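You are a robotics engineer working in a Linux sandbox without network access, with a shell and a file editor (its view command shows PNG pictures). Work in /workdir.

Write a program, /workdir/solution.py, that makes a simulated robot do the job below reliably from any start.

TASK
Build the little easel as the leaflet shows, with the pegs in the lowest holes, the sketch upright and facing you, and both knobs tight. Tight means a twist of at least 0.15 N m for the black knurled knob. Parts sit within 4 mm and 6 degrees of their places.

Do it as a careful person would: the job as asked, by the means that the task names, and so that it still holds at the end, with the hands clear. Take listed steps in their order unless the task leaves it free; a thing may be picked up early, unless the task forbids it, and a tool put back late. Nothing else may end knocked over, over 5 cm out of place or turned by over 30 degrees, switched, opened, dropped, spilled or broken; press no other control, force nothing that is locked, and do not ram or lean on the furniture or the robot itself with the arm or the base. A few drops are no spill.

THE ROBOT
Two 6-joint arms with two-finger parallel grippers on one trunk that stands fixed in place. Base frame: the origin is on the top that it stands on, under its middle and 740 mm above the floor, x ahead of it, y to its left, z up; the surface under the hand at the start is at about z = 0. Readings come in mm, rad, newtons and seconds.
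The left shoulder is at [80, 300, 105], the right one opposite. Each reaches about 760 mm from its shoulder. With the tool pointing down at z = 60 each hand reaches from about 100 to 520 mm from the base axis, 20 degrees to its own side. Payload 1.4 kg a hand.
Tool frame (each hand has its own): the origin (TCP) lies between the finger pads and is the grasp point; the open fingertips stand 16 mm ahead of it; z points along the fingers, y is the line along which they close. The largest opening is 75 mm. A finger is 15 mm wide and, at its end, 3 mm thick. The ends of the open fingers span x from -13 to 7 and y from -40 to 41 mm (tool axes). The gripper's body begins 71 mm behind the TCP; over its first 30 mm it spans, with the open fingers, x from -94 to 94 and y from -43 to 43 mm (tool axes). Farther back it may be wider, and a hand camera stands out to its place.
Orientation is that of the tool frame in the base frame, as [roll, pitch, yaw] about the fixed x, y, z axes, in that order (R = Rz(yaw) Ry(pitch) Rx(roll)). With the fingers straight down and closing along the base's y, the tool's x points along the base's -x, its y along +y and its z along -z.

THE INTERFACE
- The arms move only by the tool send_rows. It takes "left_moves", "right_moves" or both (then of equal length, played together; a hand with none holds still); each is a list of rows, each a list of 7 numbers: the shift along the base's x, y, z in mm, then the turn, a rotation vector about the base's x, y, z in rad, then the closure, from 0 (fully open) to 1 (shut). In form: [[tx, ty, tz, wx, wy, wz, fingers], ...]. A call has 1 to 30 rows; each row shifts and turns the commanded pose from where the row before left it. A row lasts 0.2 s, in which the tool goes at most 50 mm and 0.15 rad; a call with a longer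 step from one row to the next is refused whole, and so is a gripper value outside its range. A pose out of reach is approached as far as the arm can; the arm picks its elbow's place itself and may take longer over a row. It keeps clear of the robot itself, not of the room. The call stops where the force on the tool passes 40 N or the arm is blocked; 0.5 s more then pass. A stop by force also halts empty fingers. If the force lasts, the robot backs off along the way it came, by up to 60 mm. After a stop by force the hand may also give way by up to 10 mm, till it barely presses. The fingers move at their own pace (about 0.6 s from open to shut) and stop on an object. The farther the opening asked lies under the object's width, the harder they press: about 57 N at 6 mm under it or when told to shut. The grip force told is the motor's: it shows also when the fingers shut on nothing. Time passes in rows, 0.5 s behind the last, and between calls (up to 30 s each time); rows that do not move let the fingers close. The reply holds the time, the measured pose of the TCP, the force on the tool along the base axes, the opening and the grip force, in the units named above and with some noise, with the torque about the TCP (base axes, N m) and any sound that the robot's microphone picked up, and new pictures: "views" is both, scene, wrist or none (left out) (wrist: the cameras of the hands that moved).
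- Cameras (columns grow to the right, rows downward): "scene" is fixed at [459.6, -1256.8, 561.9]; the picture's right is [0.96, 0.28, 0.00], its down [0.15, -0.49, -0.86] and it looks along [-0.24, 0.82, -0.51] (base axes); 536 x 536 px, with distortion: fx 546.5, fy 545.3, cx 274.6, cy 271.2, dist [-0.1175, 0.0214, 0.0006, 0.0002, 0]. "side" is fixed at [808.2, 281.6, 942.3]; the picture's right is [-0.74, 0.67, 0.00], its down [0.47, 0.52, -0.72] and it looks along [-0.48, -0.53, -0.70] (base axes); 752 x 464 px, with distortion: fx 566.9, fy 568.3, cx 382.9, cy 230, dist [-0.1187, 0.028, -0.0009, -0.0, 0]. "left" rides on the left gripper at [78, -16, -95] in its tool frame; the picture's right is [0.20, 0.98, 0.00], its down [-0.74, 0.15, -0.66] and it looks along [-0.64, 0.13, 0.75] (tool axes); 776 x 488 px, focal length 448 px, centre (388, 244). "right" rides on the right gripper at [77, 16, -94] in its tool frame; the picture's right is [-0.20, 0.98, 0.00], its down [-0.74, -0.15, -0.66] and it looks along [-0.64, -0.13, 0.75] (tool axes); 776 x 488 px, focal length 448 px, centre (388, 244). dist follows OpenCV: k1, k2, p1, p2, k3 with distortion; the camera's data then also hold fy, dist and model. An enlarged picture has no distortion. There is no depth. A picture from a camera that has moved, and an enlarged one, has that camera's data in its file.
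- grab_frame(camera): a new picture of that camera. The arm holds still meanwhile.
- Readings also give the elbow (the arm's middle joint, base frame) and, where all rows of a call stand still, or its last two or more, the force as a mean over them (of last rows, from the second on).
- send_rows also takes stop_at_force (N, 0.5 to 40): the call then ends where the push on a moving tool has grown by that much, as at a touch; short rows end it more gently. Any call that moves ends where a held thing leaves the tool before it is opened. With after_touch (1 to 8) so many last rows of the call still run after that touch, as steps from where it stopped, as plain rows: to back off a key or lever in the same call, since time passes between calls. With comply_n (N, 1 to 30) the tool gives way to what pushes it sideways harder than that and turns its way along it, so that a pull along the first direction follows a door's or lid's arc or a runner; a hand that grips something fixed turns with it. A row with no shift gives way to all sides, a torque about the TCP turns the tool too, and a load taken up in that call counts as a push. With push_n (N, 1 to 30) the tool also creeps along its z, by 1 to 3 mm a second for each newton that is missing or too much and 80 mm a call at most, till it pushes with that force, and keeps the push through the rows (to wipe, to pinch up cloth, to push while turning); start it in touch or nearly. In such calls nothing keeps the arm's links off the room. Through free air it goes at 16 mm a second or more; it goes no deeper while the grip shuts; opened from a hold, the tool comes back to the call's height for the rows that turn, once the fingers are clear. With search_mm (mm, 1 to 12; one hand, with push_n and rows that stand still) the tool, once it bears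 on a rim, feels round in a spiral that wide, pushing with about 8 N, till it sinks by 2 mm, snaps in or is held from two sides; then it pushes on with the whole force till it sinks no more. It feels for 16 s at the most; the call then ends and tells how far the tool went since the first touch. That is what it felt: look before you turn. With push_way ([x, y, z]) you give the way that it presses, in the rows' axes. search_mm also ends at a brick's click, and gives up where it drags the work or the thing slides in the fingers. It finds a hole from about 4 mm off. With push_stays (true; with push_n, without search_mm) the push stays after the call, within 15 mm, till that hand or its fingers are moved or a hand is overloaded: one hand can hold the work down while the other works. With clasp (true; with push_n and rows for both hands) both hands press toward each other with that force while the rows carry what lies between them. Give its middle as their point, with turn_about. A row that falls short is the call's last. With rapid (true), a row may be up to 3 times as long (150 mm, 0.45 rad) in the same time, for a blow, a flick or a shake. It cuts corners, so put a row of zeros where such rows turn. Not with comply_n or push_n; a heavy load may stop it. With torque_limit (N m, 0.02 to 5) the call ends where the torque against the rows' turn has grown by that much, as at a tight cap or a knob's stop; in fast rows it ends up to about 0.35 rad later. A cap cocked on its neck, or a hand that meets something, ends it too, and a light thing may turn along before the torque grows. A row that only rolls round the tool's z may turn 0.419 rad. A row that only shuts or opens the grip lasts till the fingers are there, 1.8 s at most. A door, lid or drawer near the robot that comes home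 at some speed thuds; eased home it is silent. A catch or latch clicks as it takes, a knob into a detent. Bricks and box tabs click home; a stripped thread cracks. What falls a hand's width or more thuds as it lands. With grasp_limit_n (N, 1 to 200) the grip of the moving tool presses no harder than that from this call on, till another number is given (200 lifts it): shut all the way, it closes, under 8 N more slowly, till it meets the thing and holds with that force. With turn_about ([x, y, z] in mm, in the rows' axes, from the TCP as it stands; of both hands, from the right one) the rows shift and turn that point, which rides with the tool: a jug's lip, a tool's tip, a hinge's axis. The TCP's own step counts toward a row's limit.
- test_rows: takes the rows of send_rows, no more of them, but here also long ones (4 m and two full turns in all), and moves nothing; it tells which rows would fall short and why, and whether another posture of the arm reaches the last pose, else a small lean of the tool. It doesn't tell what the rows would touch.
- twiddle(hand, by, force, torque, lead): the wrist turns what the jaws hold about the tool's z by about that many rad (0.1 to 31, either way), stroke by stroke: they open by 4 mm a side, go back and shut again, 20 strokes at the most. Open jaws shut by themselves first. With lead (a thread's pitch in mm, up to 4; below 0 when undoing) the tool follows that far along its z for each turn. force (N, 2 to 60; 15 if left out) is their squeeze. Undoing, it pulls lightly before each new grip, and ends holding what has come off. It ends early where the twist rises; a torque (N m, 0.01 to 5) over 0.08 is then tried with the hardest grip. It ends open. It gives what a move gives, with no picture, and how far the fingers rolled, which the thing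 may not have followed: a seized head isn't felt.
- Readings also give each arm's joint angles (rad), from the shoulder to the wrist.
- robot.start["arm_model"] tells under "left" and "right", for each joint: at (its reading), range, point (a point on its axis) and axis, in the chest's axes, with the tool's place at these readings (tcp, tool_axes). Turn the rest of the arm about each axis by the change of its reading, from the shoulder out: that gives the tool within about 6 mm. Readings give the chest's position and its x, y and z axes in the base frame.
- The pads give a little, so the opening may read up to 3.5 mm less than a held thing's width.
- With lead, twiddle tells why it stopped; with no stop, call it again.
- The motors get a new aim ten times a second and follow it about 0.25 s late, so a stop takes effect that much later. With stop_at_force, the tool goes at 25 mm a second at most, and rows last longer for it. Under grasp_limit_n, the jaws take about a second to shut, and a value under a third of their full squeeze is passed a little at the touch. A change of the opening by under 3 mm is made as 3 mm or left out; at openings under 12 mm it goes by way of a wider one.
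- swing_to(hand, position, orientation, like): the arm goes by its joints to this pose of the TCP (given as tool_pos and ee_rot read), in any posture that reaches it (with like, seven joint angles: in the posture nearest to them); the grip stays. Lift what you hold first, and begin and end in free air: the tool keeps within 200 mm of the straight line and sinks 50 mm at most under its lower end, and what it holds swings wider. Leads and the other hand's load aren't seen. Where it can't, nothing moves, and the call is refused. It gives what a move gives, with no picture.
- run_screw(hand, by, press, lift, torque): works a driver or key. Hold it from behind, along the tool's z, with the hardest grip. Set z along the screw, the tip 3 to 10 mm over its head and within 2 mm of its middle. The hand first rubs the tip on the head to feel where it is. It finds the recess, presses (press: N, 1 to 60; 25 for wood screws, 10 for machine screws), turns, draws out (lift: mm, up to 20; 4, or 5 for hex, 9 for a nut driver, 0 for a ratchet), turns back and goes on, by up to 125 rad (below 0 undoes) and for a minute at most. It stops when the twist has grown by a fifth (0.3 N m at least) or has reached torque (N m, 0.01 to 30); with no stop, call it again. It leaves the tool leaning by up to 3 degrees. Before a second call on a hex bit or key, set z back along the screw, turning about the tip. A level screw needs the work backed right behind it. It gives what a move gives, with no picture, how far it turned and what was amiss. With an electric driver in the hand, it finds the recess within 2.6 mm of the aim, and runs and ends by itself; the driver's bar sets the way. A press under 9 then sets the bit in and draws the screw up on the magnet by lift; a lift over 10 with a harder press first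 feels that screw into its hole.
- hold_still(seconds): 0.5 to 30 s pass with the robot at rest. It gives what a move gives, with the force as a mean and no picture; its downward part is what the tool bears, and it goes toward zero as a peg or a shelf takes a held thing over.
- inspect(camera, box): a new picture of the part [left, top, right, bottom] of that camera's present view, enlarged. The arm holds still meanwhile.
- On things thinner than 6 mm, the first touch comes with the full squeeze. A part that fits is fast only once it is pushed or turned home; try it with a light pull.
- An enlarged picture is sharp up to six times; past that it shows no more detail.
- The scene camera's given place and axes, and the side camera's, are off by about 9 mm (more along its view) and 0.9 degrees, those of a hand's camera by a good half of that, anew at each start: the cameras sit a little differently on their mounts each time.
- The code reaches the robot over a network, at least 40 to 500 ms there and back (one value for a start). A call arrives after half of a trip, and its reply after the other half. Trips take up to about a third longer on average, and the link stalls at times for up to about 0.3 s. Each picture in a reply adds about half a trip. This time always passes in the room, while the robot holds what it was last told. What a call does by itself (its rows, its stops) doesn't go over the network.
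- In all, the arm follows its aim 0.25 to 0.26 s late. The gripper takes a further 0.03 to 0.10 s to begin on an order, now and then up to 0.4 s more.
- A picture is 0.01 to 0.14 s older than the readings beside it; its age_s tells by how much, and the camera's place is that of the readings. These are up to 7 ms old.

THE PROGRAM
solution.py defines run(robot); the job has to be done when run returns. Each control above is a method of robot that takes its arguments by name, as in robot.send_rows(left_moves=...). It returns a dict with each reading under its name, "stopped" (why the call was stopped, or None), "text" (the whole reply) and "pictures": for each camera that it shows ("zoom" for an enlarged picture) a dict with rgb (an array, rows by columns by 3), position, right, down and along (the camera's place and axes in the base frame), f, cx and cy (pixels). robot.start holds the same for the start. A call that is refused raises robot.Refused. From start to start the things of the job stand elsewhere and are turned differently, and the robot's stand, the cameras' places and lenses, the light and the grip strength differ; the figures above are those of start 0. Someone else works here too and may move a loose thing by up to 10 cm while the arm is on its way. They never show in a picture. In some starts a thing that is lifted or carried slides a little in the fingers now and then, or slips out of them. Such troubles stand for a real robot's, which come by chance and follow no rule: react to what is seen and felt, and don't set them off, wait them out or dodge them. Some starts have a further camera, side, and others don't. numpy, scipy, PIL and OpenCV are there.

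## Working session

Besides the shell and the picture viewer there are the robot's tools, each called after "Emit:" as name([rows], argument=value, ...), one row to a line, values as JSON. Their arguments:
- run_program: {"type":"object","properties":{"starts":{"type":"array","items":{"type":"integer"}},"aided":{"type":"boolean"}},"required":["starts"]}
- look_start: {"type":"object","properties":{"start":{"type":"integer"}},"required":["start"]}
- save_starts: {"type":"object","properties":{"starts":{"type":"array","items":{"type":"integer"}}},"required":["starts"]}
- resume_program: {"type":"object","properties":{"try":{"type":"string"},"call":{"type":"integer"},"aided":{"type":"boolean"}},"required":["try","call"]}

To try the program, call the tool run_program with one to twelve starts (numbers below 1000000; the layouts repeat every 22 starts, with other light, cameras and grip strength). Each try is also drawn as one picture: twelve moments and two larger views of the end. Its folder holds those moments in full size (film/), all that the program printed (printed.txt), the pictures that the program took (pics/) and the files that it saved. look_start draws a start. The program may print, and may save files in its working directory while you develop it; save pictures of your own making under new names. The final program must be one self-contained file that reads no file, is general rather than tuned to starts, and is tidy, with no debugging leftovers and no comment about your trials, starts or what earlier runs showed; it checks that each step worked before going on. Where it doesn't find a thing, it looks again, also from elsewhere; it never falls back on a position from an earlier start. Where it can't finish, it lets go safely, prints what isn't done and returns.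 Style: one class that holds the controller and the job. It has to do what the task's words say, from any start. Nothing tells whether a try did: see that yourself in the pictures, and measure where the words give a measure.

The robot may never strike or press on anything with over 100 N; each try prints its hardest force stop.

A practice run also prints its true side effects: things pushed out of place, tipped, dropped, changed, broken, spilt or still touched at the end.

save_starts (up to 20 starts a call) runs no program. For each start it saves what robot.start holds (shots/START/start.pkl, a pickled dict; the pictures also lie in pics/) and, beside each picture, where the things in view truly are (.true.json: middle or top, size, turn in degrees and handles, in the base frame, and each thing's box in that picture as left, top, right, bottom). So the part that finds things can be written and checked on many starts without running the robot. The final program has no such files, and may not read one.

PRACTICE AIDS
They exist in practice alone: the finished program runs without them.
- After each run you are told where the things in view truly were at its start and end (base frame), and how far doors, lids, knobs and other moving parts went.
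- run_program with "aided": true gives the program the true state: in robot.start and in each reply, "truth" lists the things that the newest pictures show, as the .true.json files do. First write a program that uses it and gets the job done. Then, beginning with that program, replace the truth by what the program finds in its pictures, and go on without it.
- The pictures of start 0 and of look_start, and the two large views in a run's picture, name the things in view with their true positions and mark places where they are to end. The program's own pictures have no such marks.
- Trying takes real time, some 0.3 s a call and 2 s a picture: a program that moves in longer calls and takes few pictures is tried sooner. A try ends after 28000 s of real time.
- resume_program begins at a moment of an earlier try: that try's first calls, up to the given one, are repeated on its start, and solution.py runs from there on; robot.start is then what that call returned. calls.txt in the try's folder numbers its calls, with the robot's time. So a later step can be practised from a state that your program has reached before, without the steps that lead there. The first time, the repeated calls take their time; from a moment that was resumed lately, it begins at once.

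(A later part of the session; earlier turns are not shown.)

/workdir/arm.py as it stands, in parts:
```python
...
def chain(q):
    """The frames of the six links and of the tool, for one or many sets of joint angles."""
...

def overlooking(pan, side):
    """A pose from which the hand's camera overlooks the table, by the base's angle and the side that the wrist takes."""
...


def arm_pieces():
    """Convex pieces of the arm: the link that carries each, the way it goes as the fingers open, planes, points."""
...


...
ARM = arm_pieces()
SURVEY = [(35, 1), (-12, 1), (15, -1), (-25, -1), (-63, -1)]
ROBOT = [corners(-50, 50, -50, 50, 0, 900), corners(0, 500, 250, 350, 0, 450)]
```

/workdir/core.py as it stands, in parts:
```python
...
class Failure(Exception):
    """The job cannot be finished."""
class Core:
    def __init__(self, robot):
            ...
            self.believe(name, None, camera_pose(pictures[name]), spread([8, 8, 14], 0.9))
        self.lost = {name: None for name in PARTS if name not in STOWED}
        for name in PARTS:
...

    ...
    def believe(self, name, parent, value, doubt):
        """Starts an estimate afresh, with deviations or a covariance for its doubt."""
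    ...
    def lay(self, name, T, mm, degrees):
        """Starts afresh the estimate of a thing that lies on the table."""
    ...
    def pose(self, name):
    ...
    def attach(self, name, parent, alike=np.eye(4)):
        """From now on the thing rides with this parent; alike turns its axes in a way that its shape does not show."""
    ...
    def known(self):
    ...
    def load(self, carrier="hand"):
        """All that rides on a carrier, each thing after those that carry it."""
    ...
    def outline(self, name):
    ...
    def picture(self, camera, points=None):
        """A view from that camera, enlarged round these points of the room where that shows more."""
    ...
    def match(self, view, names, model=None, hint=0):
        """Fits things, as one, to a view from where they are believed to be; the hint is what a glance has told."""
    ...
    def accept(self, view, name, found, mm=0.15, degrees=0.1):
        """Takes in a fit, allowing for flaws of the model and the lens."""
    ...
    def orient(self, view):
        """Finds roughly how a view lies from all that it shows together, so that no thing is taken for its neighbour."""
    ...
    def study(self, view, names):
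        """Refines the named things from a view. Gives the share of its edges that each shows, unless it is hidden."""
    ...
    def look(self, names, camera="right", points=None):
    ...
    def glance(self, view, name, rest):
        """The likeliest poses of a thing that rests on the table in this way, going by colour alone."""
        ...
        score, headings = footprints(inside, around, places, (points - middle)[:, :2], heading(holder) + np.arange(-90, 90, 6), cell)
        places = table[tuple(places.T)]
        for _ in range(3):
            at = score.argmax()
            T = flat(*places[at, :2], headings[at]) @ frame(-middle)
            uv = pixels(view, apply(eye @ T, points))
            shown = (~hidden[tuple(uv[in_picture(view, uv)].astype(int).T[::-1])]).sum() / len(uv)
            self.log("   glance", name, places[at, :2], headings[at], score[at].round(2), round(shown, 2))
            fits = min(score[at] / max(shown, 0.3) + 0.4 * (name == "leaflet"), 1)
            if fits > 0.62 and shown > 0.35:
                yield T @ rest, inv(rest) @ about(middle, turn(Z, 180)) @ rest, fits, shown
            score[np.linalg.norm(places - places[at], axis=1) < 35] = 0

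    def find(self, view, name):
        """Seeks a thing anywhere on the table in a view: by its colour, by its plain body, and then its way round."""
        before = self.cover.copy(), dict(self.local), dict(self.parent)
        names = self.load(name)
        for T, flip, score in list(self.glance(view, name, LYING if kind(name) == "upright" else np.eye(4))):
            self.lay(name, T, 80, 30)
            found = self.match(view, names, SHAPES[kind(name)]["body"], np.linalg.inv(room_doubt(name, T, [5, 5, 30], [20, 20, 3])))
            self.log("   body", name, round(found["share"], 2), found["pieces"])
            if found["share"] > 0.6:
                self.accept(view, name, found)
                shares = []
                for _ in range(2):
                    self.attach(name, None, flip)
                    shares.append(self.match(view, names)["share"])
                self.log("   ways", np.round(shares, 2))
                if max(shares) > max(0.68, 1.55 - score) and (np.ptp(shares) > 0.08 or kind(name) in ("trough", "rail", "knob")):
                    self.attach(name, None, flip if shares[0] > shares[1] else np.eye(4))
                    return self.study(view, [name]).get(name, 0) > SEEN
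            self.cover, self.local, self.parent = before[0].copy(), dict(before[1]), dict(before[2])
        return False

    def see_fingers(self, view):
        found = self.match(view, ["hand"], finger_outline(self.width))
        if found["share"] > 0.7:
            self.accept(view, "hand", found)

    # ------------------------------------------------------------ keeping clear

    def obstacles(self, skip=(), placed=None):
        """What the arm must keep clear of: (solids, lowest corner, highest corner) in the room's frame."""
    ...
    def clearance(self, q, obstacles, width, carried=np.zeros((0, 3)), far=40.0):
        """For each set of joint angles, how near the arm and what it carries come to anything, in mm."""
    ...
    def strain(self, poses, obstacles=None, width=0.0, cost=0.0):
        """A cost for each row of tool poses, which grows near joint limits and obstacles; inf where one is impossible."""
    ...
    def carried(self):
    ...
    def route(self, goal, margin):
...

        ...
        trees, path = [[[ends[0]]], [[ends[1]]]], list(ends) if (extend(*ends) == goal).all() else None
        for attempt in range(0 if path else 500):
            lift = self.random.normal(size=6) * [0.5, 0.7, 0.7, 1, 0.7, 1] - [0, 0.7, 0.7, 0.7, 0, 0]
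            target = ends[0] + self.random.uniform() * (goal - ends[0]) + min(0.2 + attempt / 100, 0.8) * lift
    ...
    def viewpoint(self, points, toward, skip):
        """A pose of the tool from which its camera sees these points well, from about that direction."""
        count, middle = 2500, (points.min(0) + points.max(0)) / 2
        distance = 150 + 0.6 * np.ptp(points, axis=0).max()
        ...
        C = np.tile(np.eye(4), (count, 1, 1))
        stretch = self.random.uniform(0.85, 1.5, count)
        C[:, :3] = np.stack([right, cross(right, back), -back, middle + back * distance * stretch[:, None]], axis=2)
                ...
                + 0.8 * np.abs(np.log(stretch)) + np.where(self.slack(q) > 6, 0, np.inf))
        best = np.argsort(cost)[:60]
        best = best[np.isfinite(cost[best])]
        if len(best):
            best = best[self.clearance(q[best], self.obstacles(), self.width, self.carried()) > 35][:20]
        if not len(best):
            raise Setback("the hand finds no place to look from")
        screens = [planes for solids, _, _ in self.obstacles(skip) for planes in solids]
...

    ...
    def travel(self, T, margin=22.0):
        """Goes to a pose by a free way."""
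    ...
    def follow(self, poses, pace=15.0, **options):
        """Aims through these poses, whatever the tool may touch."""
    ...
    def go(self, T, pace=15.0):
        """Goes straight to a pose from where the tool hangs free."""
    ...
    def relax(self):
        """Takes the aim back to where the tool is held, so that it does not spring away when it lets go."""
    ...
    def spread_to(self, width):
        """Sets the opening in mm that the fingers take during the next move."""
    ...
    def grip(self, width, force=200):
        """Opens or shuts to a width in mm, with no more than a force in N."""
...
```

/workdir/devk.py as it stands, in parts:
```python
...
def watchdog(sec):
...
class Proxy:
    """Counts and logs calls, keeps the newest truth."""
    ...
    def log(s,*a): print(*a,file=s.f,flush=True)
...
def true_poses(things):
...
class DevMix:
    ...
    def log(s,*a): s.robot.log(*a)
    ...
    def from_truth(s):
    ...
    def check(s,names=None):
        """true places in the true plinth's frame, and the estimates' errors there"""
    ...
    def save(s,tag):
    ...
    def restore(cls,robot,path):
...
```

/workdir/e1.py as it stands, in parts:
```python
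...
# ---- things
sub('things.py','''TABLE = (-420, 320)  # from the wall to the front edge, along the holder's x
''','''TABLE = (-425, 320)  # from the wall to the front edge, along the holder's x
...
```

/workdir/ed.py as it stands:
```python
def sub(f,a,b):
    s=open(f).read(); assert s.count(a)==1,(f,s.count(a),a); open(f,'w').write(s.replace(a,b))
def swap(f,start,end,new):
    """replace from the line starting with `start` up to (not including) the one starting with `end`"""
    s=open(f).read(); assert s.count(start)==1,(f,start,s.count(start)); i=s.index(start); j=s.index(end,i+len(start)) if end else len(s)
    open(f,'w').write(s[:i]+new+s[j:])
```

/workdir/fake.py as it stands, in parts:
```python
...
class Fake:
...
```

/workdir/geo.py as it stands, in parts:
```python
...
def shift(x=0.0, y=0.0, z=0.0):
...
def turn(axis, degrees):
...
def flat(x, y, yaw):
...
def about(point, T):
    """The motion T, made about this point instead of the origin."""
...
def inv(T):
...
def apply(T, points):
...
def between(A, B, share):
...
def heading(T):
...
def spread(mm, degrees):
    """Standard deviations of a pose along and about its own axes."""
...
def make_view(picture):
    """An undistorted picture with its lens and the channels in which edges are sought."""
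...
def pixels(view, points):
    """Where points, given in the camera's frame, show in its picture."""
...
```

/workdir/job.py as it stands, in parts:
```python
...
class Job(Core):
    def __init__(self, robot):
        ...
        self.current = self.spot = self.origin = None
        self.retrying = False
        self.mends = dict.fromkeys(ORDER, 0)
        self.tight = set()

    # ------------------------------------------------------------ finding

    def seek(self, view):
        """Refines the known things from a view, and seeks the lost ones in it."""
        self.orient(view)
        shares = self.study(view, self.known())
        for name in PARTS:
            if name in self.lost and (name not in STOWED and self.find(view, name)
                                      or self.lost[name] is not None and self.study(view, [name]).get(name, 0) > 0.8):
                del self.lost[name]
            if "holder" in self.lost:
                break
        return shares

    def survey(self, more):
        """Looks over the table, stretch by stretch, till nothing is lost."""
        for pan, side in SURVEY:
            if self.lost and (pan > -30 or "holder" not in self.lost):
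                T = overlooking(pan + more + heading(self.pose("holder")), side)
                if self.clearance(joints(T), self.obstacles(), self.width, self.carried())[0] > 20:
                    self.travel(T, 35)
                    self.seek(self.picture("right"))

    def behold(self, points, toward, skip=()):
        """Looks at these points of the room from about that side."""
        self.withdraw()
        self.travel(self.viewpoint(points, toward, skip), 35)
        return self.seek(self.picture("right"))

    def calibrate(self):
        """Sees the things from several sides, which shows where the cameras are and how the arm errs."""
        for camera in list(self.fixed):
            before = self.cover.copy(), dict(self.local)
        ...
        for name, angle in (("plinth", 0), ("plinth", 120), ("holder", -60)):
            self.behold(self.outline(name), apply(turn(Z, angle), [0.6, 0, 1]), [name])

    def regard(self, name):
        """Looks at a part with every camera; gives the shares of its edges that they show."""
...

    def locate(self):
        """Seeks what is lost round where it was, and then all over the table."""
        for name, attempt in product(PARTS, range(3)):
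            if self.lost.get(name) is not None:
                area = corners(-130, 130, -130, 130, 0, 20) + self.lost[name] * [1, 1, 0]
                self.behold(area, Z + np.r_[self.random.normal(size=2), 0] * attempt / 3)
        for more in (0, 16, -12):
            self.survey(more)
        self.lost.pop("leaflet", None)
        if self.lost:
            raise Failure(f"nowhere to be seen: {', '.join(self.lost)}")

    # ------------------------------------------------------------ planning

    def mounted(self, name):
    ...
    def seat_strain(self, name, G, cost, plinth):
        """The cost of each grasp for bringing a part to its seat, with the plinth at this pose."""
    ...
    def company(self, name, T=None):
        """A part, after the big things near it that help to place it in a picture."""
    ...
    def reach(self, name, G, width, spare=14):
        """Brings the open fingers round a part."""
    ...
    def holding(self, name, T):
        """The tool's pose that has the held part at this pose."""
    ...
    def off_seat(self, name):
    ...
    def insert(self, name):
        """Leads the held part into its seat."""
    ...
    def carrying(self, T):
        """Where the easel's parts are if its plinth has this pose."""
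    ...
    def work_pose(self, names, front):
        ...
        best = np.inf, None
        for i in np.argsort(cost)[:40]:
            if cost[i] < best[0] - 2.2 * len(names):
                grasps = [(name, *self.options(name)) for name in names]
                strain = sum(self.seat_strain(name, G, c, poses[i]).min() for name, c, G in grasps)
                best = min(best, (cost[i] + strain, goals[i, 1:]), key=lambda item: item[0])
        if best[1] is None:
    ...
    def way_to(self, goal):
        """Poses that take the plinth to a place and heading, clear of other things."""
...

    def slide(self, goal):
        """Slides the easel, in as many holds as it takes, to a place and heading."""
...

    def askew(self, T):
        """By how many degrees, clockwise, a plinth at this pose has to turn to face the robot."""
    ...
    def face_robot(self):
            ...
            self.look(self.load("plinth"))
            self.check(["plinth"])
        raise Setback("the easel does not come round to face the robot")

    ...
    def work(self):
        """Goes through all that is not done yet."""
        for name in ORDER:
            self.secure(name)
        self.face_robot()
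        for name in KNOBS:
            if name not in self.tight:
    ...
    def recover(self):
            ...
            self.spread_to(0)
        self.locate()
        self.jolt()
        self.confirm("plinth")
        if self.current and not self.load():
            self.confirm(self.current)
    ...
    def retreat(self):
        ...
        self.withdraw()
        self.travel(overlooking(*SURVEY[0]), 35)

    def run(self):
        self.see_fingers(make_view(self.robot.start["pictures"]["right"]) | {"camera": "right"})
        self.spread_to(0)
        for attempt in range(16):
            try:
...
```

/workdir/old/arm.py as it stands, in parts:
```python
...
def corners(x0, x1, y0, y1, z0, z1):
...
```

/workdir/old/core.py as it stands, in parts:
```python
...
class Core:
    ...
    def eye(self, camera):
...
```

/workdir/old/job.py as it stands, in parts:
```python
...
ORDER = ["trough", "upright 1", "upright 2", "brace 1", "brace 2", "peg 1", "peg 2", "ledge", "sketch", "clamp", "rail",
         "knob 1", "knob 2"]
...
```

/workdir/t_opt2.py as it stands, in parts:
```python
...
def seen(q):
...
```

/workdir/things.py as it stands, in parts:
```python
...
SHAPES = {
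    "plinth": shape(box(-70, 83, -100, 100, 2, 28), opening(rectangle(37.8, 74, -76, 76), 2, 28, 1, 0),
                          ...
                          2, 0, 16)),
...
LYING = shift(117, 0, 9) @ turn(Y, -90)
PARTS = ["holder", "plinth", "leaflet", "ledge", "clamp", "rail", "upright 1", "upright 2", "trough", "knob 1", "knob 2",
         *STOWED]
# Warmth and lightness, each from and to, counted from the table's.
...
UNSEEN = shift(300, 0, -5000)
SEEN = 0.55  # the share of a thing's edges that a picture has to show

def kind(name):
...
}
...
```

View /workdir/m.png

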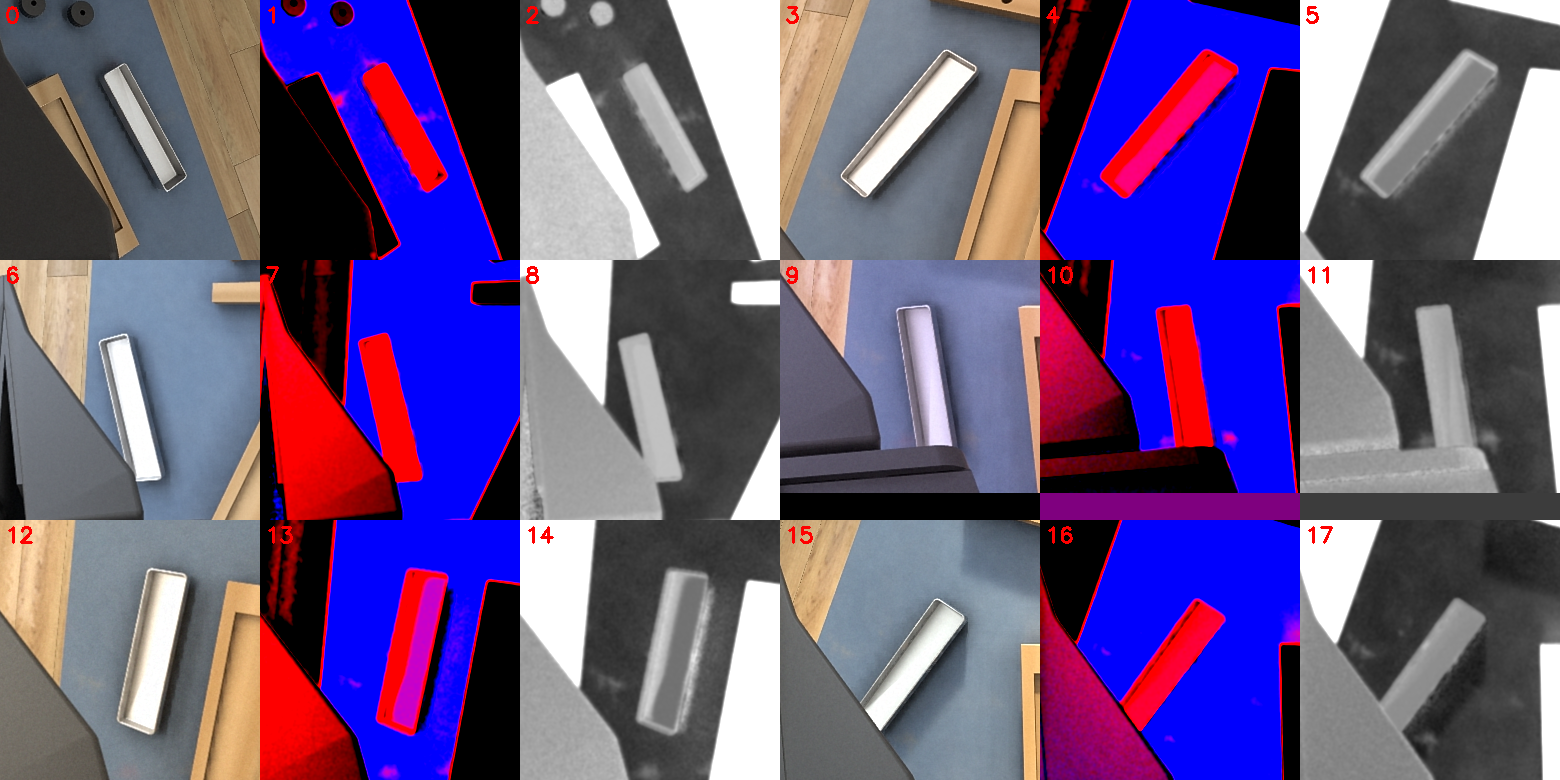

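```bash
cd /workdir && python3 -c "
import pickle,glob,numpy as np,collections
rows=[r for f in glob.glob('/tmp/stat*.pkl') for r in pickle.load(open(f,'rb'))]
best={}
for r in rows:
    if r[1]:
        key=(r[0],r[2],r[3])
        if key not in best or r[7]>best[key][7]: best[key]=r
for k in ['plinth','holder','trough','ledge','clamp','rail','upright','knob','leaflet']:
    T=sorted((round(float(r[7]),2),float(r[5]),float(r[4])) for r in best.values() if r[0]==k)
    F=sorted(((round(float(r[7]),2),float(r[5]),float(r[4]),r[9]) for r in rows if r[0]==k and not r[1]),reverse=True)
    print(k,len(T),'full',[t[0] for t in T if t[1]>.85],'\n  part',[t[:2] for t in T if t[1]<=.85][::2],'\n  false',F[:8])
"
```

```text
plinth 38 full [] 
  part [(0.0, 0.37), (0.0, 0.41), (0.45, 0.61), (0.84, 0.39), (0.97, 0.39), (0.99, 0.38), (0.99, 0.6), (0.99, 0.7), (1.0, 0.37), (1.0, 0.44), (1.0, 0.46), (1.0, 0.46), (1.0, 0.49), (1.0, 0.5), (1.0, 0.53), (1.0, 0.56), (1.0, 0.64), (1.0, 0.71), (1.0, 0.76)] 
  false [(0.65, 0.55, 0.9, 83), (0.61, 0.43, 0.83, 82), (0.58, 0.43, 0.75, 67), (0.57, 0.62, 0.83, 91), (0.56, 0.45, 1.0, 75), (0.54, 0.4, 0.8, 61), (0.53, 0.42, 0.93, 65), (0.5, 0.61, 0.71, 101)]
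holder 31 full [0.9, 0.9, 0.9, 0.9, 0.91, 0.91, 0.93, 0.93, 0.93, 0.93, 0.94, 0.94, 0.95, 0.95, 0.95, 0.96, 0.96, 0.96, 0.96, 0.97, 0.97, 0.97, 0.97] 
  part [(0.85, 0.68), (0.95, 0.84), (1.0, 0.45), (1.0, 0.5)] 
  false [(0.74, 0.37, 0.83, 64), (0.7, 0.39, 0.8, 60), (0.69, 0.4, 0.92, 71), (0.67, 0.38, 1.0, 51), (0.65, 0.45, 0.67, 63), (0.62, 0.39, 0.76, 61), (0.62, 0.38, 1.0, 79), (0.59, 0.41, 0.98, 88)]
trough 24 full [0.0, 0.63, 0.75, 0.75, 0.85, 0.85, 0.87, 0.89, 0.91, 0.95, 0.96, 0.96, 0.96, 0.98, 1.0, 1.0] 
  part [(0.69, 0.61), (0.75, 0.76), (0.89, 0.64), (0.9, 0.84)] 
  false [(1.0, 1.0, 0.86, 35), (1.0, 0.47, 1.0, 15), (0.86, 0.58, 0.77, 21), (0.81, 0.57, 0.83, 21), (0.81, 0.46, 0.71, 16), (0.8, 0.43, 0.92, 15), (0.78, 0.67, 0.8, 32), (0.77, 0.67, 0.82, 30)]
ledge 26 full [0.99, 0.99, 0.99, 0.99, 0.99, 1.0, 1.0, 1.0, 1.0, 1.0, 1.0, 1.0, 1.0, 1.0, 1.0, 1.0, 1.0, 1.0, 1.0, 1.0, 1.0, 1.0] 
  part [(0.8, 0.69), (0.99, 0.82)] 
  false [(0.7, 1.0, 0.69, 83), (0.68, 1.0, 0.71, 87), (0.67, 0.83, 0.69, 87), (0.66, 1.0, 0.75, 81), (0.65, 0.38, 0.71, 32), (0.62, 1.0, 0.7, 78), (0.61, 1.0, 0.79, 76), (0.61, 1.0, 0.77, 86)]
clamp 29 full [0.72, 0.77, 0.77, 0.87, 0.88, 0.9, 0.97, 0.97, 0.98, 0.98, 0.99, 1.0, 1.0, 1.0, 1.0, 1.0, 1.0, 1.0, 1.0, 1.0] 
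  part [(0.0, 0.46), (0.67, 0.6), (0.94, 0.5), (0.98, 0.78), (1.0, 0.81)] 
  false [(0.63, 1.0, 0.67, 41), (0.63, 1.0, 0.66, 62), (0.62, 1.0, 0.84, 42), (0.61, 0.76, 0.81, 33), (0.61, 0.7, 0.65, 34), (0.6, 1.0, 0.67, 62), (0.58, 0.94, 0.64, 69), (0.56, 1.0, 0.66, 71)]
rail 13 full [0.8, 0.81, 0.83, 0.87, 0.89, 0.96, 1.0, 1.0] 
  part [(1.0, 0.64), (1.0, 0.76), (1.0, 0.85)] 
  false [(0.88, 0.8, 0.77, 59), (0.85, 0.77, 0.81, 41), (0.81, 0.82, 0.76, 70), (0.78, 1.0, 0.77, 76), (0.76, 0.89, 0.79, 54), (0.75, 0.81, 0.79, 67), (0.75, 0.77, 0.76, 52), (0.74, 0.9, 0.83, 61)]
upright 40 full [0.76, 0.83, 0.93, 0.96, 0.96, 0.96, 0.97, 0.99, 1.0, 1.0, 1.0, 1.0, 1.0] 
  part [(0.0, 0.41), (0.59, 0.75), (0.82, 0.78), (0.88, 0.62), (0.94, 0.58), (0.96, 0.75), (0.97, 0.72), (0.97, 0.78), (0.99, 0.73), (1.0, 0.49), (1.0, 0.62), (1.0, 0.7), (1.0, 0.83), (1.0, 0.84)] 
  false [(0.94, 0.95, 0.93, 73), (0.92, 0.75, 0.85, 64), (0.91, 0.81, 0.84, 53), (0.9, 0.75, 0.91, 73), (0.89, 0.89, 0.81, 66), (0.89, 0.74, 0.96, 76), (0.83, 1.0, 0.78, 77), (0.83, 0.89, 0.99, 77)]
knob 39 full [0.62, 0.94, 0.96, 0.97, 0.97, 0.97, 0.97, 0.97, 0.97, 0.97, 0.97, 0.97, 0.97, 1.0, 1.0, 1.0, 1.0, 1.0, 1.0, 1.0, 1.0, 1.0, 1.0, 1.0, 1.0, 1.0, 1.0, 1.0, 1.0, 1.0, 1.0, 1.0] 
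  part [(0.0, 0.77), (0.0, 0.8), (0.9, 0.8), (1.0, 0.74)] 
  false [(0.8, 0.43, 0.79, 5), (0.77, 0.83, 0.67, 13), (0.73, 0.71, 1.0, 11), (0.71, 0.8, 0.69, 14), (0.67, 0.54, 1.0, 6), (0.64, 0.77, 0.85, 14), (0.62, 0.71, 0.9, 13), (0.62, 0.71, 0.77, 13)]
leaflet 7 full [] 
  part [(0.92, 0.61), (0.94, 0.59), (0.98, 0.56), (1.0, 0.6)] 
  false [(1.0, 0.35, 1.0, 53), (0.99, 0.55, 0.91, 86), (0.99, 0.5, 1.0, 77), (0.96, 0.55, 0.85, 87), (0.92, 0.5, 0.94, 75), (0.92, 0.49, 1.0, 76), (0.92, 0.48, 0.98, 77), (0.86, 0.45, 1.0, 42)]
```

```bash
cd /workdir && python3 - <<'E'
from ed import sub, swap
swap('arm.py','def overlooking(','def arm_pieces','')
sub('arm.py','SURVEY = [(35, 1), (-12, 1), (15, -1), (-25, -1), (-63, -1)]\n','''# Joint angles at which the hand's camera overlooks the table, stretch by stretch.
SURVEY = np.radians([[20, -19, 73, 80, -20, 105], [-10, -10, 83, 80, -50, 105], [-35, -19, 73, 80, -20, 105],
                     [-50, -10, 83, 80, -40, 105], [-77, -19, 73, 80, -28, 100]])
''')
sub('things.py','"ledge", "clamp", "rail", "upright 1", "upright 2", "trough", "knob 1", "knob 2",\n','"ledge", "clamp", "upright 1", "upright 2", "rail", "trough", "knob 1", "knob 2",\n')
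sub('things.py','SEEN = 0.55','WHOLE = {"plinth": 0.4, "holder": 0.6, "leaflet": 0.4, "upright": 0.97}  # how much of a thing tells it from others\nSEEN = 0.55')
sub('core.py','''            if fits > 0.62 and shown > 0.35:
                yield T @ rest, inv(rest) @ about(middle, turn(Z, 180)) @ rest, fits, shown''','''            if fits > 0.62 and shown > 0.35:
                yield T @ rest, inv(rest) @ about(middle, turn(Z, 180)) @ rest, shown''')
swap('core.py','    def find(self, view, name):','    def see_fingers','''    def find(self, view, name):
        """Seeks a thing anywhere on the table in a view: by its colour, by its plain body, and then its way round.

        A sighting that leaves doubt is noted as the place where to look next."""
        before = self.cover.copy(), dict(self.local), dict(self.parent)
        names = self.load(name)
        for T, flip, shown in list(self.glance(view, name, LYING if kind(name) == "upright" else np.eye(4))):
            self.lay(name, T, 80, 30)
            found = self.match(view, names, SHAPES[kind(name)]["body"], np.linalg.inv(room_doubt(name, T, [5, 5, 30], [20, 20, 3])))
            self.log("   body", name, round(found["share"], 2), found["pieces"])
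            if found["share"] > 0.6:
                self.accept(view, name, found)
                shares = []
                for _ in range(2):
                    self.attach(name, None, flip)
                    shares.append(self.match(view, names)["share"])
                self.log("   ways", np.round(shares, 2), round(shown, 2))
                if (max(shares) > 0.9 - self.lenience and shown > WHOLE.get(kind(name), 0.85) - self.lenience
                        and (np.ptp(shares) > 0.08 or kind(name) in ("trough", "rail", "knob"))):
                    self.attach(name, None, flip if shares[0] > shares[1] else np.eye(4))
                    return self.study(view, [name]).get(name, 0) > SEEN
                if max(shares) > 0.72 and self.lost[name] is None:
                    self.lost[name] = self.outline(name).mean(0)
            self.cover, self.local, self.parent = before[0].copy(), dict(before[1]), dict(before[2])
        return False

''')
sub('core.py','''        self.lost = {name: None''','''        self.lenience = 0.0
        self.lost = {name: None''')
swap('job.py','    def seek(self, view):','    def behold','''    def seek(self, view):
        """Refines the known things from a view, and seeks the lost ones in it."""
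        self.orient(view)
        self.study(view, self.known())
        for name in PARTS:
            if name in self.lost and (self.study(view, [name]).get(name, 0) > 0.85 or name not in STOWED and self.find(view, name)):
                del self.lost[name]
            if "holder" in self.lost:
                break

    def survey(self, pan):
        """Looks over the table, stretch by stretch, till nothing is lost."""
        for q in SURVEY[[1, 0, 2, 3, 4]]:
            q = q + np.radians([pan + heading(self.pose("holder")), 0, 0, 0, 0, 0])
            if self.lost and self.clearance(q, self.obstacles(), self.width, self.carried())[0] > 20:
                self.travel(chain(q)[6], 35)
                self.seek(self.picture("right"))
            if "holder" in self.lost:
                break

    def pursue(self):
        """Looks for lost things round where they were last seen."""
        for name, attempt in product(PARTS, range(3)):
            if self.lost.get(name) is not None and name != "leaflet":
                area = corners(-130, 130, -130, 130, 0, 20) + self.lost[name] * [1, 1, 0]
                self.behold(area, Z + np.r_[self.random.normal(size=2), 0] * attempt / 3)
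                if attempt == 2 and name in self.lost:
                    self.lost[name] = None

''')
sub('job.py','        return self.seek(self.picture("right"))','        self.seek(self.picture("right"))')
swap('job.py','    def locate(self):','    # ------------------------------------------------------------ planning','''    def locate(self):
        """Seeks what is lost, ever less strictly: round where it was, and all over the table."""
        for pan, self.lenience in ((0, 0), (35, 0), (14, 0.05), (-14, 0.1), (0, 0.16), (45, 0.16)):
            self.pursue()
            if set(self.lost) - {"leaflet"}:
                self.survey(pan)
        self.lost.pop("leaflet", None)
        if self.lost:
            raise Failure(f"nowhere to be seen: {', '.join(self.lost)}")

''')
sub('job.py','self.travel(overlooking(*SURVEY[0]), 35)','self.travel(chain(SURVEY[0])[6], 35)')
E
N=9 timeout 550 python3 t_rep.py 024 4 3 5 8 9 11 14 15
```

```text
4 15s ho@1 9/0 pl@3 7/1 leaf@5 [ 259. -555.] 45 le@4 8/0 clamp MISSING up@3 8/0 up@3 10/1 rail MISSING tr@1 8/1 kn@1 9/4 kn@1 8/5
3 18s ho@2 5/0 pl@2 5/1 leaflet MISSING le@5 4/1 cl@4 3/0 upright 1 MISSING upright 2 MISSING rail MISSING trough MISSING kn@2 5/3 kn@2 4/4
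5 18s ho@2 6/1 pl@2 7/0 leaflet MISSING le@4 12/0 cl@4 13/1 upright 1 MISSING upright 2 MISSING rail MISSING trough MISSING kn@2 9/5 kn@2 9/7
8 18s ho@2 14/0 pl@2 15/1 leaflet MISSING le@4 17/0 cl@4 17/0 upright 1 MISSING upright 2 MISSING rail MISSING trough MISSING kn@2 13/4 kn@2 14/6
9 13s ho@7 1/0 pl@8 0/0 leaflet MISSING le@9 2/0 cl@9 3/0 up@9 219/180 upright 2 MISSING rail MISSING tr@8 1/0 kn@7 2/4 kn@7 1/3
11 19s ho@2 3/1 pl@2 8/1 leaflet MISSING le@4 15/1 clamp MISSING up@8 13/1 upright 2 MISSING rail MISSING tr@3 11/2 kn@2 8/7 kn@2 8/3
14 20s ho@2 5/1 pl@2 9/1 leaf@5 [ -18. -639.] 10 le@9 17/1 cl@4 18/1 upright 1 MISSING upright 2 MISSING ra@3 20/2 trough MISSING kn@2 11/7 kn@2 9/6
15 21s ho@2 4/0 pl@2 4/0 leaflet MISSING le@4 3/0 cl@8 3/0 up@7 3/0 upright 2 MISSING rail MISSING trough MISSING kn@2 5/7 kn@2 4/7
```

```bash
cd /workdir && N=9 python3 t_rep.py 024 9 | sed -n '/VIEW 9/,$p' | grep -A8 "glance upright" | head -40; python3 - <<'E'
import glob,cv2
fs=[x for x in sorted(glob.glob('/workdir/runs/024_start9/pics/*_right.png'))]
cv2.imwrite('/workdir/m.png',cv2.imread(fs[9]))
E
```

```text
   glance upright 1 [ 252. -504.] 0.21191873414791704 0.85 0.98
   glance upright 1 [ 288. -504.] 0.21191873414791704 0.74 0.8
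   glance upright 1 [ 284. -456.] -5.788081265852083 0.62 0.87
   body upright 1 0.81 43
   ways [0.97 0.69] 0.98
   see upright 1 0.97 61 0.3
   see upright 2 0.0 7 0.0
   glance upright 2 [ 284. -456.] -5.762848825131775 0.63 0.87
   glance upright 2 [ 320. -460.] -5.762848825131775 0.57 0.72
   glance upright 2 [ 496. -828.] -89.76284882513177 0.5 0.9
   body upright 2 0.71 59
   ways [0.69 0.68] 0.87
   body upright 2 0.93 45
   ways [0.86 0.65] 0.72
   see rail 0.0 6 0.0
   glance rail [ 268. -456.] 84.23715117486823 0.61 1.0
   glance rail [ 316. -460.] 84.23715117486823 0.58 0.79
   glance rail [ 500. -812.] 0.23715117486822446 0.48 0.91
```

View /workdir/m.png

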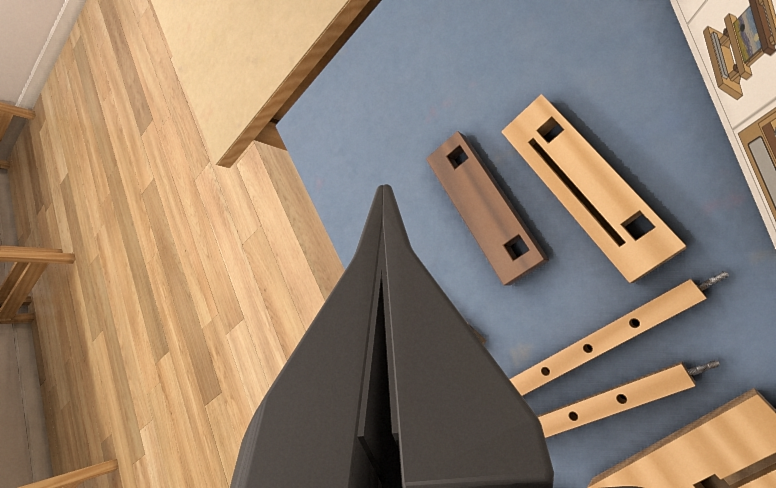

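```bash
cd /workdir && python3 - <<'E'
from ed import sub, swap
sub('core.py','''            uv = pixels(view, apply(eye @ T, points))
''','''            uv = pixels(view, apply(eye @ T, np.r_[whole, apply(flip, whole)]))
''')
sub('core.py','''        places = table[tuple(places.T)]
''','''        places, whole, flip = table[tuple(places.T)], apply(rest, WIRES[kind(name)]), about(middle, turn(Z, 180))
''')
sub('core.py','inv(rest) @ about(middle, turn(Z, 180)) @ rest, shown','inv(rest) @ flip @ rest, shown')
sub('job.py','''        self.retrying = False
        self.mends''','''        self.calibrated = self.retrying = False
        self.mends''')
sub('job.py','''        self.tight = set()
''','''        self.tight = set()
        self.see_fingers(make_view(robot.start["pictures"]["right"]) | {"camera": "right"})
        self.spread_to(0)
''')
sub('job.py','''            self.behold(self.outline(name), apply(turn(Z, angle), [0.6, 0, 1]), [name])
''','''            self.behold(self.outline(name), apply(turn(Z, angle), [0.6, 0, 1]), [name])
        self.calibrated = True
''')
sub('job.py','''        """Goes through all that is not done yet."""
''','''        """Goes through all that is not done yet."""
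        self.locate()
        if not self.calibrated:
            self.calibrate()
''')
sub('job.py','''        self.see_fingers(make_view(self.robot.start["pictures"]["right"]) | {"camera": "right"})
        self.spread_to(0)
        for attempt''','''        for attempt''')
sub('job.py','''                else:
                    self.locate()
                    self.calibrate()
''','')
sub('job.py','''            self.check(["plinth"])
''','')
E
cat > drv.py <<'E'
import sys,glob,traceback; sys.path.insert(0,'/workdir')
from devk import *
from job import *
import job
LIMIT=3600; STOP=None; RESUME=None
class Done(BaseException): pass
class B(DevMix,Job):
    def say(s,*a): s.robot.log('==',*a)
    def calibrate(s):
        s.log('FOUND',s.known()); s.save('survey'); Job.calibrate(s); s.log('FIXED',s.fixed); s.check(); s.save('cal')
    def secure(s,name):
        new=not s.mounted(name)
        if new: s.log('STEP',name)
        Job.secure(s,name)
        if new: s.log('OFF',name,s.off_seat(name)); s.check([name]); s.save(name.replace(' ',''))
        if name==STOP: raise Done
    def face_robot(s):
        new=s.askew(s.pose('plinth'))>=10
        if new: s.log('STEP face')
        Job.face_robot(s)
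        if new: s.check(['plinth']); s.save('face%d'%len(s.tight))
    def tighten(s,name):
        s.log('STEP tighten',name); Job.tighten(s,name); s.check([name]); s.save('tight'+name[-1])
    def recover(s):
        s.log('RECOVER'); s.fails=getattr(s,'fails',0)+1
        if s.fails>5: raise Done
        Job.recover(s)
def run(robot):
    watchdog(LIMIT)
    if RESUME and robot.start.get('time_s',0)>1: b=B.restore(robot,RESUME)
    else: b=B(Proxy(robot))
    def tell(*a):
        e=sys.exc_info()[1]; where=[x.name for x in traceback.extract_tb(e.__traceback__)][2:] if e else ''
        print(f'#{b.robot.n}',*a,*where); b.log('SAY',*a,where)
    job.print=tell
    try: b.run()
    except Done: pass
    b.check(); print('calls',b.robot.n,'t %.0f'%b.robot.time,'real %.0f'%(time.time()-b.robot.t0))
E
cat > fk2.py <<'E'
"""Offline run with perfect seeing and gripping."""
from fake import *
import job,drv,traceback
J=job.Job
J.study=lambda s,view,names:{n:1 for n in names}
J.orient=lambda s,v:None
def shut(s,name,w): s.grip(w)
J.shut=shut
def locate(s):
    if s.lost:
        s.from_truth(); s.lost.clear(); H=s.pose('holder'); s.lay('leaflet',H@flat(-250,-600,0) if abs(heading(H))<20 else flat(295,-582,45),5,2)
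J.locate=locate
def stroke(s,name,G,start,end,pace,old=J.stroke):
    s.spread_to(30); s.spread_to=lambda w:None
    try: old(s,name,G,start,end,pace)
    finally: del s.spread_to
    return s.off_seat(name)[2]<-6.4
J.stroke=stroke
DevMix.check=lambda s,n=None:None
DevMix.save=lambda s,t:s.log('CK',t,s.robot._r.rows,s.robot._r.pics,'%.0f'%(time.time()-s.robot.t0))
for k in sys.argv[1:]:
    os.makedirs(f'/tmp/fk/{k}',exist_ok=True); os.chdir(f'/tmp/fk/{k}')
    f=Fake(int(k)); t=time.time(); drv.LIMIT=500; drv.run(f)
    print('start',k,'rows',f.rows,'pics',f.pics,'cpu %.0f'%(time.time()-t),flush=True)
E
(timeout 550 python3 fk2.py 0 1 2 > /tmp/a.txt 2>&1 &  timeout 550 python3 fk2.py 3 5 6 > /tmp/b.txt 2>&1; wait); cat /tmp/a.txt /tmp/b.txt; grep CK /tmp/fk/0/log.txt | tr '\n' ';'
```

```text
#195 setback: the easel cannot be held to turn it secure secure make_room slide
#210 setback: the easel cannot be held to turn it secure secure make_room slide
#216 setback: the hand finds no place to look from recover confirm viewpoint
#229 setback: the easel cannot be held to turn it secure secure make_room slide
#236 setback: the hand finds no place to look from recover confirm viewpoint
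#249 setback: the easel cannot be held to turn it secure secure make_room slide
calls 249 t 0 real 33
start 0 rows 1088 pics 118 cpu 33
#194 setback: the easel cannot be held to turn it secure secure make_room slide
#203 setback: the arm finds no free way recover confirm travel route
#209 setback: the hand finds no place to look from recover confirm viewpoint
#215 setback: the hand finds no place to look from recover confirm viewpoint
#221 setback: the arm finds no free way recover confirm travel route
#227 setback: the arm finds no free way recover confirm travel route
calls 227 t 0 real 42
start 1 rows 1019 pics 103 cpu 42
#186 setback: the easel cannot be held to turn it secure secure make_room slide
#193 setback: the arm finds no free way recover confirm travel route
#199 setback: the hand finds no place to look from recover confirm viewpoint
#205 setback: the arm finds no free way recover confirm travel route
#207 setback: the hand finds no place to look from recover confirm viewpoint
#213 setback: the arm finds no free way recover confirm travel route
calls 213 t 0 real 30
start 2 rows 982 pics 97 cpu 30
#195 setback: the easel cannot be held to turn it secure secure make_room slide
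#699 the easel is built
calls 699 t 0 real 63
start 3 rows 4321 pics 289 cpu 63
#2 setback: the hand finds no place to look from calibrate calibrate behold viewpoint
#4 setback: the hand finds no place to look from recover confirm viewpoint
#6 setback: the hand finds no place to look from recover confirm viewpoint
#8 setback: the hand finds no place to look from recover confirm viewpoint
#10 setback: the hand finds no place to look from recover confirm viewpoint
#12 setback: the hand finds no place to look from recover confirm viewpoint
calls 12 t 0 real 0
start 5 rows 15 pics 2 cpu 0
#193 setback: the easel cannot be held to turn it secure secure make_room slide
#195 setback: the hand finds no place to look from recover confirm viewpoint
#197 setback: the arm finds no free way recover confirm travel route
#199 setback: the arm finds no free way recover confirm travel route
#201 setback: the hand finds no place to look from recover confirm viewpoint
#203 setback: the hand finds no place to look from recover confirm viewpoint
calls 203 t 0 real 30
start 6 rows 957 pics 85 cpu 30
CK survey 0 0 0;CK cal 57 5 1;CK trough 130 17 2;CK upright1 313 35 6;CK upright2 451 48 7;CK brace1 598 64 13;CK brace2 748 80 18;
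```

```bash
cd /workdir && sed -n '/CK brace2/,$p' /tmp/fk/0/log.txt | cut -c1-170 | head -40
```

```text
CK brace2 748 80 18
STEP peg 1
#171 inspect {'camera': 'scene', 'box': [130, 132, 456, 458]}
#172 inspect {'camera': 'side', 'box': [185, 143, 593, 394]}
slide upright 1 12 [ 352.13 -258.94 -100.  ] [ 0.   -9.01 83.12]
#173 t0 r 30r [-134.1 -265.5  375.6] [-23.9 -44.9 -20.7] c0.57  -> [ 232.3 -437.   453.1] F [-0.5 -0.6 -0.2] T [ 0.   -0.03  0.01] w 32.00000000000001 g 0.1 
#174 t0 r 21r [  30.9  119.2 -323.9] [14.5 53.1 63.3] c0.57  -> [ 263.2 -317.8  129.2] F [-0.5 -0.6 -0.2] T [ 0.   -0.03  0.01] w 32.00000000000001 g 0.1 
#175 grab_frame {'camera': 'right'}
#176 t0 r 5r [ 17.8  11.1 -27.3] [ 0.  -0.1  0. ] c0.57  -> [ 281.1 -306.6  101.8] F [-0.5 -0.6 -0.2] T [ 0.   -0.03  0.01] w 32.00000000000001 g 0.1 
#177 grab_frame {'camera': 'right'}
#178 t0 r 5r [ 15.8   9.7 -12. ] [ 0.  -0.1 -0. ] c0.57  -> [ 296.8 -297.    89.9] F [-0.5 -0.6 -0.2] T [ 0.   -0.03  0.01] w 32.00000000000001 g 0.1 
#179 t0 r 1r [0. 0. 0.] [0. 0. 0.] c0.76 {'grasp_limit_n': 200} -> [ 296.8 -297.    89.9] F [-0.5 -0.6 -0.2] T [ 0.   -0.03  0.01] w 18.0 g 0.1 
#180 t0 r 14r [-9.6 28.8  1.1] [  0.7  -0.2 -25.3] c0.76  -> [ 287.2 -268.2   91. ] F [-0.5 -0.6 -0.2] T [ 0.   -0.03  0.01] w 18.0 g 0.1 
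#181 t0 r 3r [0. 0. 0.] [ 0. -0.  0.] c0.76  -> [ 287.3 -268.2   91. ] F [-0.5 -0.6 -0.2] T [ 0.   -0.03  0.01] w 18.0 g 0.1 
#182 t0 r 1r [0. 0. 0.] [0. 0. 0.] c0.57 {'grasp_limit_n': 200} -> [ 287.3 -268.2   91. ] F [-0.5 -0.6 -0.2] T [ 0.   -0.03  0.01] w 32.00000000000001 g 0.1 
#183 t0 r 6r [-37.4  -4.4  24.8] [ 0.   0.1 -0. ] c0.57  -> [ 249.9 -272.5  115.9] F [-0.5 -0.6 -0.2] T [ 0.   -0.03  0.01] w 32.00000000000001 g 0.1 
#184 grab_frame {'camera': 'right'}
slide upright 1 4 [ 352.13 -258.94 -100.  ] [ 0.   -9.01 83.12]
#185 t0 r 4r [ 0.  0. 15.] [ 0. -0. -0.] c0.57  -> [ 249.9 -272.5  130.8] F [-0.5 -0.6 -0.2] T [ 0.   -0.03  0.01] w 32.00000000000001 g 0.1 
#186 grab_frame {'camera': 'right'}
#187 t0 r 5r [ 19.1   2.2 -27.6] [-0. -0.  0.] c0.57  -> [ 269.1 -270.3  103.2] F [-0.5 -0.6 -0.2] T [ 0.   -0.03  0.01] w 32.00000000000001 g 0.1 
#188 grab_frame {'camera': 'right'}
#189 t0 r 5r [ 18.3   2.1 -12.2] [-0. -0.  0.] c0.57  -> [ 287.3 -268.2   91. ] F [-0.5 -0.6 -0.2] T [ 0.   -0.03  0.01] w 32.00000000000001 g 0.1 
#190 t0 r 1r [0. 0. 0.] [0. 0. 0.] c0.76 {'grasp_limit_n': 200} -> [ 287.3 -268.2   91. ] F [-0.5 -0.6 -0.2] T [ 0.   -0.03  0.01] w 18.0 g 0.1 
#191 t0 r 6r [-0.5  4.1 -0.1] [ 0.1  0.  -3.4] c0.76  -> [ 286.9 -264.1   90.9] F [-0.5 -0.6 -0.2] T [ 0.   -0.03  0.01] w 18.0 g 0.1 
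#192 t0 r 3r [-0.  0.  0.] [ 0. -0.  0.] c0.76  -> [ 286.8 -264.    90.9] F [-0.5 -0.6 -0.2] T [ 0.   -0.03  0.01] w 18.0 g 0.1 
#193 t0 r 1r [0. 0. 0.] [0. 0. 0.] c0.57 {'grasp_limit_n': 200} -> [ 286.8 -264.    90.9] F [-0.5 -0.6 -0.2] T [ 0.   -0.03  0.01] w 32.00000000000001 g 0.1 
#194 t0 r 6r [-37.6  -2.1  24.8] [ 0.1  0.1 -0. ] c0.57  -> [ 249.2 -266.1  115.7] F [-0.5 -0.6 -0.2] T [ 0.   -0.03  0.01] w 32.00000000000001 g 0.1 
#195 grab_frame {'camera': 'right'}
SAY setback: the easel cannot be held to turn it ['secure', 'secure', 'make_room', 'slide']
RECOVER
#196 t0 r 2r [0. 0. 0.] [0. 0. 0.] c0.57  -> [ 249.2 -266.1  115.7] F [-0.5 -0.6 -0.2] T [ 0.   -0.03  0.01] w 32.00000000000001 g 0.1 
#197 t0 r 1r [0. 0. 0.] [0. 0. 0.] c0.47 {'grasp_limit_n': 200} -> [ 249.2 -266.1  115.7] F [-0.5 -0.6 -0.2] T [ 0.   -0.03  0.01] w 40.00000000000001 g 0.1 
#198 t0 r 5r [-29.3  -1.5  19.1] [ 0.1  0.1 -0. ] c0.47  -> [ 219.9 -267.6  134.8] F [-0.5 -0.6 -0.2] T [ 0.   -0.03  0.01] w 40.00000000000001 g 0.1 
#199 t0 r 5r [-29.7  -1.5  18.5] [ 0.1  0.3 -0. ] c1.00  -> [ 190.2 -269.2  153.3] F [-0.5 -0.6 -0.2] T [ 0.   -0.03  0.01] w 0.0 g 0.1 
#200 t0 r 30r [46.9 46.  25.9] [-118.7    3.7   80.2] c1.00  -> [ 237.1 -223.2  179.2] F [-0.5 -0.6 -0.2] T [ 0.   -0.03  0.01] w 0.0 g 0.1 
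#201 t0 r 12r [25.2 15.5 -0.8] [-39.    8.2  17.3] c1.00  -> [ 262.4 -207.7  178.4] F [-0.5 -0.6 -0.2] T [ 0.   -0.03  0.01] w 0.0 g 0.1 
#202 grab_frame {'camera': 'right'}
#203 inspect {'camera': 'scene', 'box': [293, 190, 425, 322]}
#204 inspect {'camera': 'side', 'box': [258, 248, 475, 382]}
```

```bash
cd /workdir && python3 - <<'E'
from ed import sub, swap
sub('core.py','''        for attempt in range(0 if path else 500):
''','''        for attempt in range(0 if path else 700):
            margin = max(margin - 0.1 * (attempt > 80), 10)
''')
sub('core.py','stretch = self.random.uniform(0.85, 1.5, count)','stretch = np.exp(self.random.uniform(-0.16, 0.65, count))')
sub('core.py','''        best = np.argsort(cost)[:60]
        best = best[np.isfinite(cost[best])]
        if len(best):
            best = best[self.clearance(q[best], self.obstacles(), self.width, self.carried()) > 35][:20]
        if not len(best):
''','''        best, order = [], np.argsort(cost)[:np.isfinite(cost).sum()]
        for part in np.array_split(order, len(order) // 40 + 1):
            if len(best) < 12 and len(part):
                best += list(part[self.clearance(q[part], self.obstacles(), self.width, self.carried()) > 35])
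        if not best:
''')
sub('core.py','count, middle = 2500,','count, middle = 3500,')
swap('job.py','    def slide(self, goal):','    def askew','''    def holds(self, T):
        """The ways to hold the easel with its plinth at this pose: the part held, the grasp and its cost."""
        holds = []
        for name in [name for name in ORDER[1:3] if self.mounted(name)] or ["plinth"]:
            width, spare, grasps = HANDLES[kind(name)]
            cost, G = map(np.array, zip(*grasps))
            placed = self.carrying(T)
            poses = np.stack([placed[name] @ G, placed[name] @ G @ shift(z=-40)], axis=1)
            holds += zip([name] * len(G), G, self.strain(poses, self.obstacles([name], placed), width + spare, cost))
        return holds

    def slide(self, goal):
        """Slides the easel, in as many holds as it takes, to a place and heading."""
        for _ in range(5):
            mm, degrees = gap(self.pose("plinth"), flat(*goal))
            if mm < 18 and degrees < 5:
                return
            way = self.way_to(goal)
            holds = [self.holds(T) for T in way[::4]]
            total = np.maximum.accumulate([[cost for _, _, cost in row] for row in holds])[1:] - 4 * np.arange(5)[:, None]
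            if not np.isfinite(total.min()):
                return
            stretch, choice = np.unravel_index(total.argmin(), total.shape)
            (name, G, _), way = holds[0][choice], way[:4 * stretch + 5]
            width, spare, _ = HANDLES[kind(name)]
            self.log("slide", name, stretch, goal, G[:3, 3])
            self.reach(name, G, width, spare)
            self.shut(name, width)
            self.attach("plinth", "hand")
            self.follow([self.holding("plinth", T) for T in way[1:]], 10)
            lag = inv(self.pose("plinth")) @ way[-1]
            self.follow([self.holding("plinth", way[-1] @ between(np.eye(4), lag, 0.8))], 8)
            T = self.pose("plinth")
            self.relax()
            self.grip(width + spare)
            self.believe("plinth", None, flat(*T[:2, 3], heading(T)), spread([5, 5, 0.3], [0.1, 0.1, 3]))
            self.go(self.pose("hand") @ shift(z=-45))
            self.look(["plinth"] + self.company("plinth")[:-1])

''')
sub('job.py','''                strain = sum(self.seat_strain(name, G, c, poses[i]).min() for name, c, G in grasps)
''','''                strain = min(cost for _, _, cost in self.holds(poses[i])) / 2
                if np.isfinite(strain):
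                    strain += sum(self.seat_strain(name, G, c, poses[i]).min() for name, c, G in grasps)
''')
sub('job.py','for i in np.argsort(cost)[:40]:','for i in np.argsort(cost)[:90]:')
sub('fk2.py','''        s.from_truth(); s.lost.clear();''','''        s.robot.last_truth=TRUTH[int(k)%22]; s.from_truth(); assert list(s.lost)==['leaflet'],s.lost; s.lost.clear();''')
sub('fk2.py','J=job.Job\n','''J=job.Job
TRUTH=pickle.load(open('/workdir/truth.pkl','rb'))
''')
E
cat > t_truth.py <<'E'
from fake import *
import glob
out={}
for k in range(22):
    th={}
    for j in (k,k+22):
        if os.path.exists(f'shots/{j}'):
            for t in Fake(j).start['truth']:
                if not any(n==t['name'] and np.linalg.norm(np.subtract(c,t['centre']))<25 for n,c in th): th[t['name'],tuple(t['centre'])]=t
    out[k]=list(th.values()); TP=true_poses(out[k]); print(k,[n for n in PARTS if n not in TP and n not in STOWED and n!='leaflet'],[n for n in TP if n not in PARTS],end='; ')
pickle.dump(out,open('truth.pkl','wb'))
E
python3 t_truth.py
```

```text
0 [] []; 1 [] []; 2 [] []; 3 [] []; 4 [] []; 5 [] []; 6 [] []; 7 [] []; 8 [] []; 9 [] []; 10 [] []; 11 [] []; 12 [] []; 13 [] []; 14 [] []; 15 [] []; 16 [] []; 17 [] []; 18 [] []; 19 [] []; 20 [] []; 21 [] []; 
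```

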